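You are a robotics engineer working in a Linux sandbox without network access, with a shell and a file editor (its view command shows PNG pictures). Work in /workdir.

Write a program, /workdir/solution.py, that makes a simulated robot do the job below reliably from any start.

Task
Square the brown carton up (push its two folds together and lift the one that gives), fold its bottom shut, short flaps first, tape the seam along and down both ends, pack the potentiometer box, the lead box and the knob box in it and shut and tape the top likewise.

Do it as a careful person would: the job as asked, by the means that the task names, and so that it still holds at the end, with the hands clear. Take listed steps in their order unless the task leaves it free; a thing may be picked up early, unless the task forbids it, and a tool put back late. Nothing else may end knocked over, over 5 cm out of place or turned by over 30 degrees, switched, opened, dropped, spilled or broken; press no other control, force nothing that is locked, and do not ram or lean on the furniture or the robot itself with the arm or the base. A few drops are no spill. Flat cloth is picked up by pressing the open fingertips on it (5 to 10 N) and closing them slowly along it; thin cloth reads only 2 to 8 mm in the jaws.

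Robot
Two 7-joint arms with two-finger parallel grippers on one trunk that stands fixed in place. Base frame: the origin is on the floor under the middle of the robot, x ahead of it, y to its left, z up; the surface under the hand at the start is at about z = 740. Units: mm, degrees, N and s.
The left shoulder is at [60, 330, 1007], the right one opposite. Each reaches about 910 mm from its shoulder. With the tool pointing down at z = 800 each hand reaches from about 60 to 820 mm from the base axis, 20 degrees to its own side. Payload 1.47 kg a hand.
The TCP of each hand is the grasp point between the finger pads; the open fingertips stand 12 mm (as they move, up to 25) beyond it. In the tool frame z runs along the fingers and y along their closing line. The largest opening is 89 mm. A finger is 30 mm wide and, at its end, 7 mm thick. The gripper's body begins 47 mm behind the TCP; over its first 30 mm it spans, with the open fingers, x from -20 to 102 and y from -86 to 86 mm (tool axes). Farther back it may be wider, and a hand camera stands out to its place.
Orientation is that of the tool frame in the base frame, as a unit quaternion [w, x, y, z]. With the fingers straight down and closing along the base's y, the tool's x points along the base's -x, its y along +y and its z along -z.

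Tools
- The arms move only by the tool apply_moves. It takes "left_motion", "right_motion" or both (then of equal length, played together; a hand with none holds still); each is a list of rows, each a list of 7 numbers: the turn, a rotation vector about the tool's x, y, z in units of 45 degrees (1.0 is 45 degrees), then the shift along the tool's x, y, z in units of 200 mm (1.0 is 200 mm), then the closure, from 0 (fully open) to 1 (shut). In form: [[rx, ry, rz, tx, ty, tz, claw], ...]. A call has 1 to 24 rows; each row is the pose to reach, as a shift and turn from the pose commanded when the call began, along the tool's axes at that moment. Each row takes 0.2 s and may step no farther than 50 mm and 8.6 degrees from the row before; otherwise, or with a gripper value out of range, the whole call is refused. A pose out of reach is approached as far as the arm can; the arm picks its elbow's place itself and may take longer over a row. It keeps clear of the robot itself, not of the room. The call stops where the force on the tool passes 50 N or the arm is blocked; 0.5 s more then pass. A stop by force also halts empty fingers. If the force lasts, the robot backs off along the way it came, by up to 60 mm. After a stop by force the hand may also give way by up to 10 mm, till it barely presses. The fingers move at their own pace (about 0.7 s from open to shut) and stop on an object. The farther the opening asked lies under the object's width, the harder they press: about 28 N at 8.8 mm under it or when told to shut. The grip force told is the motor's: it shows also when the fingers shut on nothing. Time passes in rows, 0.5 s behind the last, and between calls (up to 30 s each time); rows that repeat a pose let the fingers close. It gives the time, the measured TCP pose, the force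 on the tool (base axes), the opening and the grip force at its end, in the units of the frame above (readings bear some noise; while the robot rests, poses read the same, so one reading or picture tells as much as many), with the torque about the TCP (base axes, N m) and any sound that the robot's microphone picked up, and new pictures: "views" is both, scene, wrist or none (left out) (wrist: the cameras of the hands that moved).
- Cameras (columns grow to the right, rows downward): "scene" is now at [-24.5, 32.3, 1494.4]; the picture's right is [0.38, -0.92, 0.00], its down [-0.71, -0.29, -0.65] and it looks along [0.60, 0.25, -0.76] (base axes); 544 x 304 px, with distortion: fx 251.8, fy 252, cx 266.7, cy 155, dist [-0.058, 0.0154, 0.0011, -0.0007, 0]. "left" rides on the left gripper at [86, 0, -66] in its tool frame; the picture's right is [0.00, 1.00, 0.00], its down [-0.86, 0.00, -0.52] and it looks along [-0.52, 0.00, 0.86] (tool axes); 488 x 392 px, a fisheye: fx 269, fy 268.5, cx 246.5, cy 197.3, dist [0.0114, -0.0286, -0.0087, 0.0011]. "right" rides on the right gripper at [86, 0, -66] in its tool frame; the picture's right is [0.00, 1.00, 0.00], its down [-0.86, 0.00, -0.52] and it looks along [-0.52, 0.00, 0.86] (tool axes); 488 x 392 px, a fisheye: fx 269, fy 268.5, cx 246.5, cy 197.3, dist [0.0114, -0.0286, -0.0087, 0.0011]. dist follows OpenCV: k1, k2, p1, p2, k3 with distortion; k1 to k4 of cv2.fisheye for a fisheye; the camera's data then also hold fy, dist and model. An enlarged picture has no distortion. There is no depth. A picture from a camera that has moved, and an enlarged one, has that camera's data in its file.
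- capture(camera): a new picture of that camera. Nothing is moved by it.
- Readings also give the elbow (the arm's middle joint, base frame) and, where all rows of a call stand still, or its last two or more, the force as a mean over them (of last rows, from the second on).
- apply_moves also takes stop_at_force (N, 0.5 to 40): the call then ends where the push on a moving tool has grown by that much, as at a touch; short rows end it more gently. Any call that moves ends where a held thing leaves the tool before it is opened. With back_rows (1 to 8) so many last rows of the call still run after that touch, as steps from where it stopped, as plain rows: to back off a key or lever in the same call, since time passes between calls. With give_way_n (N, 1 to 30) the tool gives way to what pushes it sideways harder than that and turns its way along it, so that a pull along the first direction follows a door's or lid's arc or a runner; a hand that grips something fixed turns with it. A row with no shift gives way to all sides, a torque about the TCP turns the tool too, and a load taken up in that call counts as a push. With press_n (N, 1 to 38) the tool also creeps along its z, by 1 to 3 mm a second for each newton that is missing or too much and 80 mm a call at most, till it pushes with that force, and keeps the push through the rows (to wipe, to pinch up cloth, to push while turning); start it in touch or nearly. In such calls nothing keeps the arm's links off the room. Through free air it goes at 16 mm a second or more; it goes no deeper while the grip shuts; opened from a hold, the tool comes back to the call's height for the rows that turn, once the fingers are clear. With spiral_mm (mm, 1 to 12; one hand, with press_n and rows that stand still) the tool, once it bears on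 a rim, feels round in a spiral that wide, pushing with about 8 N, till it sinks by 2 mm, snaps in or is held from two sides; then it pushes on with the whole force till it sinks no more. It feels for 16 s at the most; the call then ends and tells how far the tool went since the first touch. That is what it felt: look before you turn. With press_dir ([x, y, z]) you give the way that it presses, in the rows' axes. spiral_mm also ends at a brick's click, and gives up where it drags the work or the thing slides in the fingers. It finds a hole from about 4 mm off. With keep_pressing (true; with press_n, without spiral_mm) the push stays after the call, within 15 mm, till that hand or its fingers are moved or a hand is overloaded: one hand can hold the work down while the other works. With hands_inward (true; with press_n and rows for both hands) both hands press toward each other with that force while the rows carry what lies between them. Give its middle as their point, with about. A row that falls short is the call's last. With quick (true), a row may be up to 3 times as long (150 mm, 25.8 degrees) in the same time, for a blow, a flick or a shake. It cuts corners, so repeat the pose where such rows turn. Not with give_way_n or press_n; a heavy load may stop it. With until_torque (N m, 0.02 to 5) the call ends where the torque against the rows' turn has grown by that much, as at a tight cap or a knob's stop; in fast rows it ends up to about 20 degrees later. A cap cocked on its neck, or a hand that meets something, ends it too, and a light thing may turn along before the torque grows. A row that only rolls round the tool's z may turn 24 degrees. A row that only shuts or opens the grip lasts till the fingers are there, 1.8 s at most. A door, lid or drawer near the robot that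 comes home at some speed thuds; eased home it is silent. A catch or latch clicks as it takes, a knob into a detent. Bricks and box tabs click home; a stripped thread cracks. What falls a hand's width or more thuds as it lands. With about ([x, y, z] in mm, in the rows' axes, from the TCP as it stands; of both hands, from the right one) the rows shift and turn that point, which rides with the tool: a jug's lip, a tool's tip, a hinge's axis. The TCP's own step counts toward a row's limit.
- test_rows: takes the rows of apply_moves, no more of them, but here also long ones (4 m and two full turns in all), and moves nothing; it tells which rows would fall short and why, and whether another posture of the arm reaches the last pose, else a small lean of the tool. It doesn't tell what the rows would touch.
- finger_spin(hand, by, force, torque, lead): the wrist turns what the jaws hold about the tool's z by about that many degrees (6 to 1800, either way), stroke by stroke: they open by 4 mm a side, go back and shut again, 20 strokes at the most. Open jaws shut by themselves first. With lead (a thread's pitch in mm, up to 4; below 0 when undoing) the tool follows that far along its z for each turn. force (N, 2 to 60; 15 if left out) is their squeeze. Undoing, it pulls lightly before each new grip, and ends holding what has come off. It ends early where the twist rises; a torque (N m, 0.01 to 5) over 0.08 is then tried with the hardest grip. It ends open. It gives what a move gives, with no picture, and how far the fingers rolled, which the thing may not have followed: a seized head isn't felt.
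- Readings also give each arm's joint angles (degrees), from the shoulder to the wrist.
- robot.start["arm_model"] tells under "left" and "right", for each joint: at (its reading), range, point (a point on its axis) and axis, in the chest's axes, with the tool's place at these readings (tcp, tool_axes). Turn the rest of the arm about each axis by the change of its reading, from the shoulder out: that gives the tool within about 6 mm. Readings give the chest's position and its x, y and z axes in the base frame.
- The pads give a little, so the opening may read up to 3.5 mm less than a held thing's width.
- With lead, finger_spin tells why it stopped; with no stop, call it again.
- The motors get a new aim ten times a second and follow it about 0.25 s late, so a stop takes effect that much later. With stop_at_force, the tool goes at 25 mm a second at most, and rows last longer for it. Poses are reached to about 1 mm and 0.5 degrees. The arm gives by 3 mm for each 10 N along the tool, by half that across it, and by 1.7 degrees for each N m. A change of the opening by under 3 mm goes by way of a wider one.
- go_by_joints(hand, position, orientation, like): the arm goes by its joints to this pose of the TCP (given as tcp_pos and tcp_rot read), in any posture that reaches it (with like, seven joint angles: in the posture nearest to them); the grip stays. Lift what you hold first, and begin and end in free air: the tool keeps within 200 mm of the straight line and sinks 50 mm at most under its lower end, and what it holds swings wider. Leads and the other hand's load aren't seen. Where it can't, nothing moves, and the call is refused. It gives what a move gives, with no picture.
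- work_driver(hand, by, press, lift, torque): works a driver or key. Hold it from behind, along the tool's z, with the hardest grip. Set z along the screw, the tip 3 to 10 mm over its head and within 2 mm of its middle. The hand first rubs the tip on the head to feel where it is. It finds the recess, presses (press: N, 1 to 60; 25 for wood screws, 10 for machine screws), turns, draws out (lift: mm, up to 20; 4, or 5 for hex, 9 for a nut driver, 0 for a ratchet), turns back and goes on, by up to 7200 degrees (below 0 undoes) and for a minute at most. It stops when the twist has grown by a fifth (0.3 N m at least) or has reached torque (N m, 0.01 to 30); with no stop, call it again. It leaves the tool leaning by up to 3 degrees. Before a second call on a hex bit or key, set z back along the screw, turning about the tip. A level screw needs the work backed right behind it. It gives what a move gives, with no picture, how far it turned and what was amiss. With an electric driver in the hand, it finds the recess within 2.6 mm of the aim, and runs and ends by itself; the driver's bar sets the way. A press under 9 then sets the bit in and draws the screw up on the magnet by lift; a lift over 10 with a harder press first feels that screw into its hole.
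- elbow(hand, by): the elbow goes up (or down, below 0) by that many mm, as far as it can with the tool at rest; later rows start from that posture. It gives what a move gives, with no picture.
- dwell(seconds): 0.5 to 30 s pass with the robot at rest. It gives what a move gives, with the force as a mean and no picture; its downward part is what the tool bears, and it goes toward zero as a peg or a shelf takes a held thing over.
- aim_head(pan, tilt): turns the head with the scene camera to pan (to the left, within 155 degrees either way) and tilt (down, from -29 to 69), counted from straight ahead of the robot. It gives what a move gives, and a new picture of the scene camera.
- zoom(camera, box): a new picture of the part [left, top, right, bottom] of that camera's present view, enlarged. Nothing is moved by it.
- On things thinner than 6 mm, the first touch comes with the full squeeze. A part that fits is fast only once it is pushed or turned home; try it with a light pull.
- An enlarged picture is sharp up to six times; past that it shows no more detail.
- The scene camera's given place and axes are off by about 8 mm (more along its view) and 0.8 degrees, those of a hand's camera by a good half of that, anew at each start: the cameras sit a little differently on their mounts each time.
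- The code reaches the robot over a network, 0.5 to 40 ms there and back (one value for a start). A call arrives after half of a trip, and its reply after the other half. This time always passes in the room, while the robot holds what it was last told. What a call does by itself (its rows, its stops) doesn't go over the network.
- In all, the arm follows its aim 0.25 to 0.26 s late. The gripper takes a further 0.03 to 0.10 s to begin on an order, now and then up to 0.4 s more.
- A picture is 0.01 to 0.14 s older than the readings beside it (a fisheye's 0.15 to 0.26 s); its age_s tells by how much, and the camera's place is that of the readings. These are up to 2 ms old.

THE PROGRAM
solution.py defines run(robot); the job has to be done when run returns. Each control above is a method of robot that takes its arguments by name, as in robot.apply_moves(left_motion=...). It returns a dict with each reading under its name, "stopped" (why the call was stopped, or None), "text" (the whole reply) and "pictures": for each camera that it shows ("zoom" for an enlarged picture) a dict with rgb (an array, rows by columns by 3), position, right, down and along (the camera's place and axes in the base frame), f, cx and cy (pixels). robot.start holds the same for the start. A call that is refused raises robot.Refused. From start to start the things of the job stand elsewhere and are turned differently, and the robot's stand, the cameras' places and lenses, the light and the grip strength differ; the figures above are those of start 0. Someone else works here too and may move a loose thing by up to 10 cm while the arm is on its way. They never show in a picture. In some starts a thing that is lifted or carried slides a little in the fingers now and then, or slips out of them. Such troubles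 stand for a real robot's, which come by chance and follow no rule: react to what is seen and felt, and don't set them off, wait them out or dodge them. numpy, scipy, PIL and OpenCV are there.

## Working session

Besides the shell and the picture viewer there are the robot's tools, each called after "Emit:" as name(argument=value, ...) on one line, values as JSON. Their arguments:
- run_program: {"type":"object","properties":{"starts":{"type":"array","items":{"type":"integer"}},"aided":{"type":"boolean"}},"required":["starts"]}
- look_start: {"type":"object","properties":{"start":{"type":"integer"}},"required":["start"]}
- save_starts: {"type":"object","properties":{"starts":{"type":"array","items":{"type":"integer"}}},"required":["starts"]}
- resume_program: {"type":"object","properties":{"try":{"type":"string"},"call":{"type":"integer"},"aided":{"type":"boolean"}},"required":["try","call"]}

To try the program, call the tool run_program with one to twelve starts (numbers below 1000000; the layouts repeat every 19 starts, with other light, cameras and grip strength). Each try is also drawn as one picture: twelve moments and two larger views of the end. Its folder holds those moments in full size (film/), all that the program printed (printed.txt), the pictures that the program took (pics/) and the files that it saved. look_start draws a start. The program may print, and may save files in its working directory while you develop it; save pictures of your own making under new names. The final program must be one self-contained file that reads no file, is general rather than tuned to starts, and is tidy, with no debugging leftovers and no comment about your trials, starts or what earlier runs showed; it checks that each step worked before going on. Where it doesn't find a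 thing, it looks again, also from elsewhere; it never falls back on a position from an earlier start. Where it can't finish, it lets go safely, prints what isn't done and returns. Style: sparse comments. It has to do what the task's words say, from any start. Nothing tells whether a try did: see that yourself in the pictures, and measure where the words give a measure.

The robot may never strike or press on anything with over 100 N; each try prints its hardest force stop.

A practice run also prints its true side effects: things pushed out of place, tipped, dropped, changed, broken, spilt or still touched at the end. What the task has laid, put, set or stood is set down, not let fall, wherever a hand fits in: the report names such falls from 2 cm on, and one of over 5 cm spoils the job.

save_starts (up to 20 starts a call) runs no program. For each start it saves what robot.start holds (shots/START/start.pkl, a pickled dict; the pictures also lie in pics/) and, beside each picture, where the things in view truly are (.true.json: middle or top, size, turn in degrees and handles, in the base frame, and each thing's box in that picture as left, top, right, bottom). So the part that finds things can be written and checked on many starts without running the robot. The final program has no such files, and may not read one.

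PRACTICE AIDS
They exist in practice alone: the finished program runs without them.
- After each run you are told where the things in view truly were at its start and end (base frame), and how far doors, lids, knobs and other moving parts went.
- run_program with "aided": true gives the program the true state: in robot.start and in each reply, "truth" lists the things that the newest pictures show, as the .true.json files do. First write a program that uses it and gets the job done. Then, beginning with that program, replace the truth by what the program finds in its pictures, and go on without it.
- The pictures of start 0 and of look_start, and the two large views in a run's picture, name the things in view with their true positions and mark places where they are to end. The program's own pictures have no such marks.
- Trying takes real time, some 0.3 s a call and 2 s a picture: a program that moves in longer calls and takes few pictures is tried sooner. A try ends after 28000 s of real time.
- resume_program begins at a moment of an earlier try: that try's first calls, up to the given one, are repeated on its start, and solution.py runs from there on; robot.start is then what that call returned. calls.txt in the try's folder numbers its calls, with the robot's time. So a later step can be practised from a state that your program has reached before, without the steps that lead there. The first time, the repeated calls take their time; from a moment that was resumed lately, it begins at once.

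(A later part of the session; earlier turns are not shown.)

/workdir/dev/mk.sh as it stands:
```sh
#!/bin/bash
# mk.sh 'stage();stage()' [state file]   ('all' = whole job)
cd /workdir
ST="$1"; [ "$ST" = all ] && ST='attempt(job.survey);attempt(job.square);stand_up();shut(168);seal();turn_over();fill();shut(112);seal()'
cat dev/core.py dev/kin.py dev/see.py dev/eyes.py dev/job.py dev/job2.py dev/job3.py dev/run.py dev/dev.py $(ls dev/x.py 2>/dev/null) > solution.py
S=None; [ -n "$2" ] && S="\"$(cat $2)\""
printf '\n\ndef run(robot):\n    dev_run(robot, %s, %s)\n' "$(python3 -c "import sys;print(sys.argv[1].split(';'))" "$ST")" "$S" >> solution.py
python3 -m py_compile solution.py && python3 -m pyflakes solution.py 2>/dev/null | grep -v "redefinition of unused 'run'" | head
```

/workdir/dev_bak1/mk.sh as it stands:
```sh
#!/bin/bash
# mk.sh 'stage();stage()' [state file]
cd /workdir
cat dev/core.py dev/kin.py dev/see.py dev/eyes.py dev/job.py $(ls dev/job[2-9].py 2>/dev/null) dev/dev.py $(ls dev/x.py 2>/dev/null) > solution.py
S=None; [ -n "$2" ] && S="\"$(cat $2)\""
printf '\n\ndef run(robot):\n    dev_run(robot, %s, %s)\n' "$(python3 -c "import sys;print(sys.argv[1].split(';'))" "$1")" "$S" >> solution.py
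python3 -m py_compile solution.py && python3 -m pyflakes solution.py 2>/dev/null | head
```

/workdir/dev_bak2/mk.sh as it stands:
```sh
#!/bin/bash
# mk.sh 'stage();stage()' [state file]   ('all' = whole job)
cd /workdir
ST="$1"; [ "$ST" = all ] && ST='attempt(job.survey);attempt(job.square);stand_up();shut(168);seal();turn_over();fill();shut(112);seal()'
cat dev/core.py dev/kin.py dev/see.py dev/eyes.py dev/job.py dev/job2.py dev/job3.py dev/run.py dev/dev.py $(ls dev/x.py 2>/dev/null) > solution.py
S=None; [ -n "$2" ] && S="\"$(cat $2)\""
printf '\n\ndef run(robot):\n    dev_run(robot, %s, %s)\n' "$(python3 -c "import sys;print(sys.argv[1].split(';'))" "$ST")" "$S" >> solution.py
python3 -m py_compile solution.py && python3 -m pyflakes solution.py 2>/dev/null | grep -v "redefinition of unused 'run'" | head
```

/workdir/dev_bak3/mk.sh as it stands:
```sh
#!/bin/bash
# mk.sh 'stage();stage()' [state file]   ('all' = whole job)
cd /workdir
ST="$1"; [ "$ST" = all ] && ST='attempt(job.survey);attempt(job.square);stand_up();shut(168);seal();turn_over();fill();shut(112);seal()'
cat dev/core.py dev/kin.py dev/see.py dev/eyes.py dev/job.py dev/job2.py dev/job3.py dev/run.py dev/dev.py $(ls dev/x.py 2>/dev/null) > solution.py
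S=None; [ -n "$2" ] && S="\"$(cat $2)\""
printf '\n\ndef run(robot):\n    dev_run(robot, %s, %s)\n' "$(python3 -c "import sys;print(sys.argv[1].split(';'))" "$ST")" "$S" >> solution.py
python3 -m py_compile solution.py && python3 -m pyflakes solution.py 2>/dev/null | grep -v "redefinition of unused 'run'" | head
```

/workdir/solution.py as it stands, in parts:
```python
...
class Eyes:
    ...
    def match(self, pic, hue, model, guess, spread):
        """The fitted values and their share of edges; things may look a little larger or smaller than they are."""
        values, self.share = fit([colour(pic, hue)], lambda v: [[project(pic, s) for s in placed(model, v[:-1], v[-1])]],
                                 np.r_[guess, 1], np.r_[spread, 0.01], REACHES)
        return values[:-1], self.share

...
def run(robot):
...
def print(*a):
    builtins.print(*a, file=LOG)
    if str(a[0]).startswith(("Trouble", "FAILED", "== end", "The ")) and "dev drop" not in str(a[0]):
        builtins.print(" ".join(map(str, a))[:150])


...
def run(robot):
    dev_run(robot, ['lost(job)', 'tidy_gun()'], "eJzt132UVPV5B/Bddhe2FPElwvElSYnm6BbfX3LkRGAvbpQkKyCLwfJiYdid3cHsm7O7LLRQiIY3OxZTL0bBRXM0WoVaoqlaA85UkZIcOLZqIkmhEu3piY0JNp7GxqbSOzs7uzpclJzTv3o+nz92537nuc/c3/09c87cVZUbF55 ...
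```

```bash
cd /workdir; cat dev/dev.py; cat /tmp/l.py; ls runs | tail -20
```

```text
import builtins
LOG = open("log.txt", "w", buffering=1)


def print(*a):
    builtins.print(*a, file=LOG)
    if str(a[0]).startswith(("Trouble", "FAILED", "== end", "The ")) and "dev drop" not in str(a[0]):
        builtins.print(" ".join(map(str, a))[:150])


def note_tape(job, pic, frame, line, contrast):
    print("tape at", line[0], "min %.2f med %.2f share %.2f" % (contrast.min(), np.median(contrast), np.mean(contrast > 0.15)))
    im = pic["rgb"].copy()
    for y in (-42, -8, 8, 42):
        for u, v in project(pic, (line[::4] + y * Y) @ frame[1].T + frame[0]):
            cv2.circle(im, (int(u), int(v)), 0, (0, 255, 0))
    cv2.imwrite("tape_%03d_%d.png" % (job.count[0], line[0][0]), im[..., ::-1])


def note(job, tag, values):
    T = truth(job.arms) if job.arms.now.get("truth") else {}
    s = ""
    if "carton" in tag and "brown carton" in T and "brown carton back wall" in T:
        a, b = (np.array(T[n]["centre"]) for n in ("brown carton", "brown carton back wall"))
        s = " true %s front %s yaw %s" % ((a + b) / 2, a[:2], T["brown carton"]["yaw"])
    if "carton" in tag:
        s += "".join(" %s=%.0f" % ("".join(w[0] for w in n.split()[2:]), t["now"]) for n, t in sorted(T.items()) if "now" in t and (t["now"] or "wall" in n))
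    for n in T:
        if "carton" not in tag and tag in n:
            s = " true %s %s %s" % (T[n]["centre"], T[n].get("yaw"), T[n].get("handles", ""))
    print("%s %s%s [%.2f]" % (tag, np.round(values, 1).tolist(), s, getattr(job.eyes, "share", 0)))


def state(job, tag):
    A = job.arms
    print("  %s t=%.0f" % (tag, A.now["clock"]), *["%s e%s F%s w%.0f" % (h[0], np.round(A.pos(h) - A.cmd[h][0]).astype(int).tolist(), A.force(h).tolist(), A.width(h)) for h in HANDS])


def where(job):
    import traceback
    print("    at", " ".join("%s:%d" % (f.name, f.lineno) for f in traceback.extract_tb(__import__("sys").exc_info()[2])[1:]), "call", job.count[0]); state(job, "trouble")
    if job.carton is not None:
        F = frame_at(job.carton)
        print("    hands in carton's frame", *[np.round(F[1].T @ (job.arms.pos(h) - F[0])) for h in HANDS])
    for c in ("scene", *HANDS):
        cv2.imwrite("trouble_%03d_%s.png" % (job.count[0], c), job.arms.call("capture", camera=c)["pictures"][c]["rgb"][..., ::-1])


def peep(job, c):
    cv2.imwrite("peep_%03d_%s.png" % (job.count[0], c), job.arms.call("capture", camera=c)["pictures"][c]["rgb"][..., ::-1])


def dev_run(robot, stages, saved=None):
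    import pickle, base64, zlib, traceback
    job = Job(robot)
    job.count = count = [0]
    call = job.arms.call
    def counted(name, **kw):
        count[0] += 1
        return call(name, **kw)
    job.arms.call = counted
    match = job.eyes.match
    def matched(pic, hue, model, *a, **kw):
        v, share = match(pic, hue, model, *a, **kw)
        cv2.imwrite("fit_%03d.png" % count[0], overlay(pic, placed(model, v))[..., ::-1])
        return v, share
    job.eyes.match = matched
    if saved:
        d = pickle.loads(zlib.decompress(base64.b64decode(saved)))
        count[0] = d["count"]
        job.__dict__.update(d["job"]); job.eyes.__dict__.update(d["eyes"]); job.arms.__dict__.update(d["arms"])
    def save(name):
        whole = {"scene": {**{k: v for k, v in job.eyes.whole["scene"].items() if k != "tint"}, "rgb": np.zeros_like(job.eyes.whole["scene"]["rgb"])}} if job.eyes.whole else {}
        d = dict(count=count[0], job={k: v for k, v in job.__dict__.items() if k not in ("arms", "eyes", "save", "count", "grip_gun")},
                 eyes=dict(error=job.eyes.error, table=job.eyes.table, whole=whole), arms=dict(cmd=job.arms.cmd, claw=job.arms.claw))
        open("state_%s.txt" % name, "w").write(base64.b64encode(zlib.compress(pickle.dumps(d))).decode())
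        print("== %s: call %d t=%.0f" % (name, count[0], job.arms.now["clock"]))
    job.save = save
    try:
        for stage in stages:
            save("%d_%s" % (stages.index(stage) + 4 * (stage == "seal()" and job.middle < 100), re.sub(r"\W+|attempt|job", "", stage)))
            eval(stage if "(job)" in stage else "job." + stage, globals(), dict(job=job))
        save("end")
    except Exception:
        print('FAILED', [l.strip() for l in traceback.format_exc().split('\n') if ', in ' in l][-4:], traceback.format_exc().strip().split('\n')[-1][:300])
        state(job, "failed"); print(job.arms.joints("left"), job.arms.joints("right"))
        job.arms.call("capture", camera="scene")


def overlay(pic, solids, im=None, col=(0, 255, 0)):
    im = (pic['rgb'] if im is None else im).copy()
    sh = [project(pic, s) for s in solids]; i, j, t, n = outline(sh); c = np.vstack(sh)
    for p in (1 - t) * c[i] + t * c[j]:
        if inside(pic, p, 2): im[int(round(p[1])), int(round(p[0]))] = col
    return im


def truth(A):
    t = A.now.get("truth")
    if isinstance(t, dict):
        t = t.get("things", t)
    return {x["name"]: x for x in t}


def snap(job):
    if job.arms.now.get("truth") is not None:
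        job.arms.call("capture", camera="scene")
        note(job, "    carton", [])


def note_grip(job, pic, solids, values, share, held):
    cv2.imwrite("grip_%04d.png" % job.arms.now["clock"], overlay(pic, solids)[..., ::-1])
    s = ""
    g = truth(job.arms).get("red tape gun") if job.arms.now.get("truth") else None
    if g:
        o, G = framed(job.arms.pose("right"), held)[:2]
        s = "centre err %s handle %s" % (np.round(G.T @ (np.array(g["centre"]) - o) - [0, 0, 29], 1), np.round(G.T @ (np.array(g["handles"][0]) - o), 1))
    print("in hand", np.round(values, 1), "%.2f" % share, s)


def note_roll(job, x, z, facing, felt, offset, free):
    A = job.arms
    print("    roll %.0f %.0f felt %.1f off %s F %s L %s %s" % (x, z, felt, np.round(offset[::2], 1), np.round(A.force("right") - free).astype(int), np.round(A.force("left")).astype(int), " ".join(re.findall(r"heard: (.*)", A.now["text"]))[:30]))
import sys,re,glob
for f in sorted(glob.glob('/workdir/runs/%s*/log.txt'%sys.argv[1])):
    print(f.split('/')[-2]); last='';out=[];n=0
    L=open(f).read().split('\n')
    for l in L:
        s=None
        if l.startswith('DROP'): s='\n  '+re.sub(r'\.\d+','',l)[:36]
        elif l.startswith('tape gun'):
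            m=re.match(r'tape gun \[(.*?)\](?: true \[(.*?)\] (\S+))?.*\[(0\.\d+)\]$',l); v=eval(m.group(1))
            if len(v)>3: s='%s(%d,%d,%d)%s'%('U' if v[5] else {0:'P',1:'E',-1:'R'}[int(v[4])],v[0],v[1],v[2],m.group(4)[1:])+(' T(%s;%s)'%(m.group(2).replace('.0','').replace(' ',''),m.group(3)[:-2]) if m.group(2) and m.group(2)!=last else ''); last=m.group(2) or last
        elif l.startswith('reach'): s='>'+l[6]
        elif l.startswith('right gun'): s='FLIP'+l[15:l.index(']')]
        elif 'dragged' in l: s='drag'
        elif 'slipped' in l: s='SLIP'
        elif l.startswith('Trouble') and 'dev drop' not in l:
            s='!'+l[9:][-26:] if 'stopped' not in l else '!'+l[40:85]; n+=1
        elif l.startswith('=='): n=0
        if s and n<3: out.append(s)
    print('  '+' '.join(out))
058_start10
058_start12
058_start13
058_start2
058_start6
058_start7
058_start9
059_start11
059_start13
059_start14
059_start15
059_start16
059_start17
059_start18
059_start2
059_start3
059_start5
059_start8
059_start9
060_start16
```

```bash
cd /workdir; cat > dev/final.py <<'EOF'
"""Builds the final solution.py from the dev files, without the dev-only calls."""
import re, ast, subprocess
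DEV = r"(note|state|snap|note_grip|note_roll|note_tape|where|peep)\("
HEAD = '''"""Squares a flat carton up, folds and tapes its bottom, packs three boxes in it, and folds and tapes its top.

Things are found by fitting their outlines to colour edges in the pictures. Units: mm, degrees, N and s.
"""
'''
src = HEAD + "".join(open("/workdir/dev/%s.py" % n).read() for n in "core kin see eyes job job2 job3 run".split())
out = []
for line in src.split("\n"):
    if re.match(r"\s+" + DEV, line):
        continue
    assert not re.search(r"[ ;]" + DEV, line), line
    out.append(line)
src = "\n".join(out)
ast.parse(src)
open("/workdir/solution.py", "w").write(src)
print(len(out), "lines;", subprocess.run("python3 -m pyflakes /workdir/solution.py", shell=True, capture_output=True, text=True))
EOF
python3 dev/final.py; grep -n "#" solution.py
```

```text
1577 lines; CompletedProcess(args='python3 -m pyflakes /workdir/solution.py', returncode=1, stdout='', stderr='
python3.13: No module named pyflakes\n')
179:            # a finger that comes free of what it pushed is reported like a lost load
751:# the gun's frame in the hand's: held aslant, its handle's end bears on the gripper and can't sink
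849:        # the left elbow swings over with the hand well inward, clear of the wall
1286:            # the plate hides the root of the handle, which draws the fit towards the nose
1524:            # a push from below means that the roller is still on top of the edge
```

```bash
cd /workdir; dev/mk.sh all
```

```text
(no output)
```

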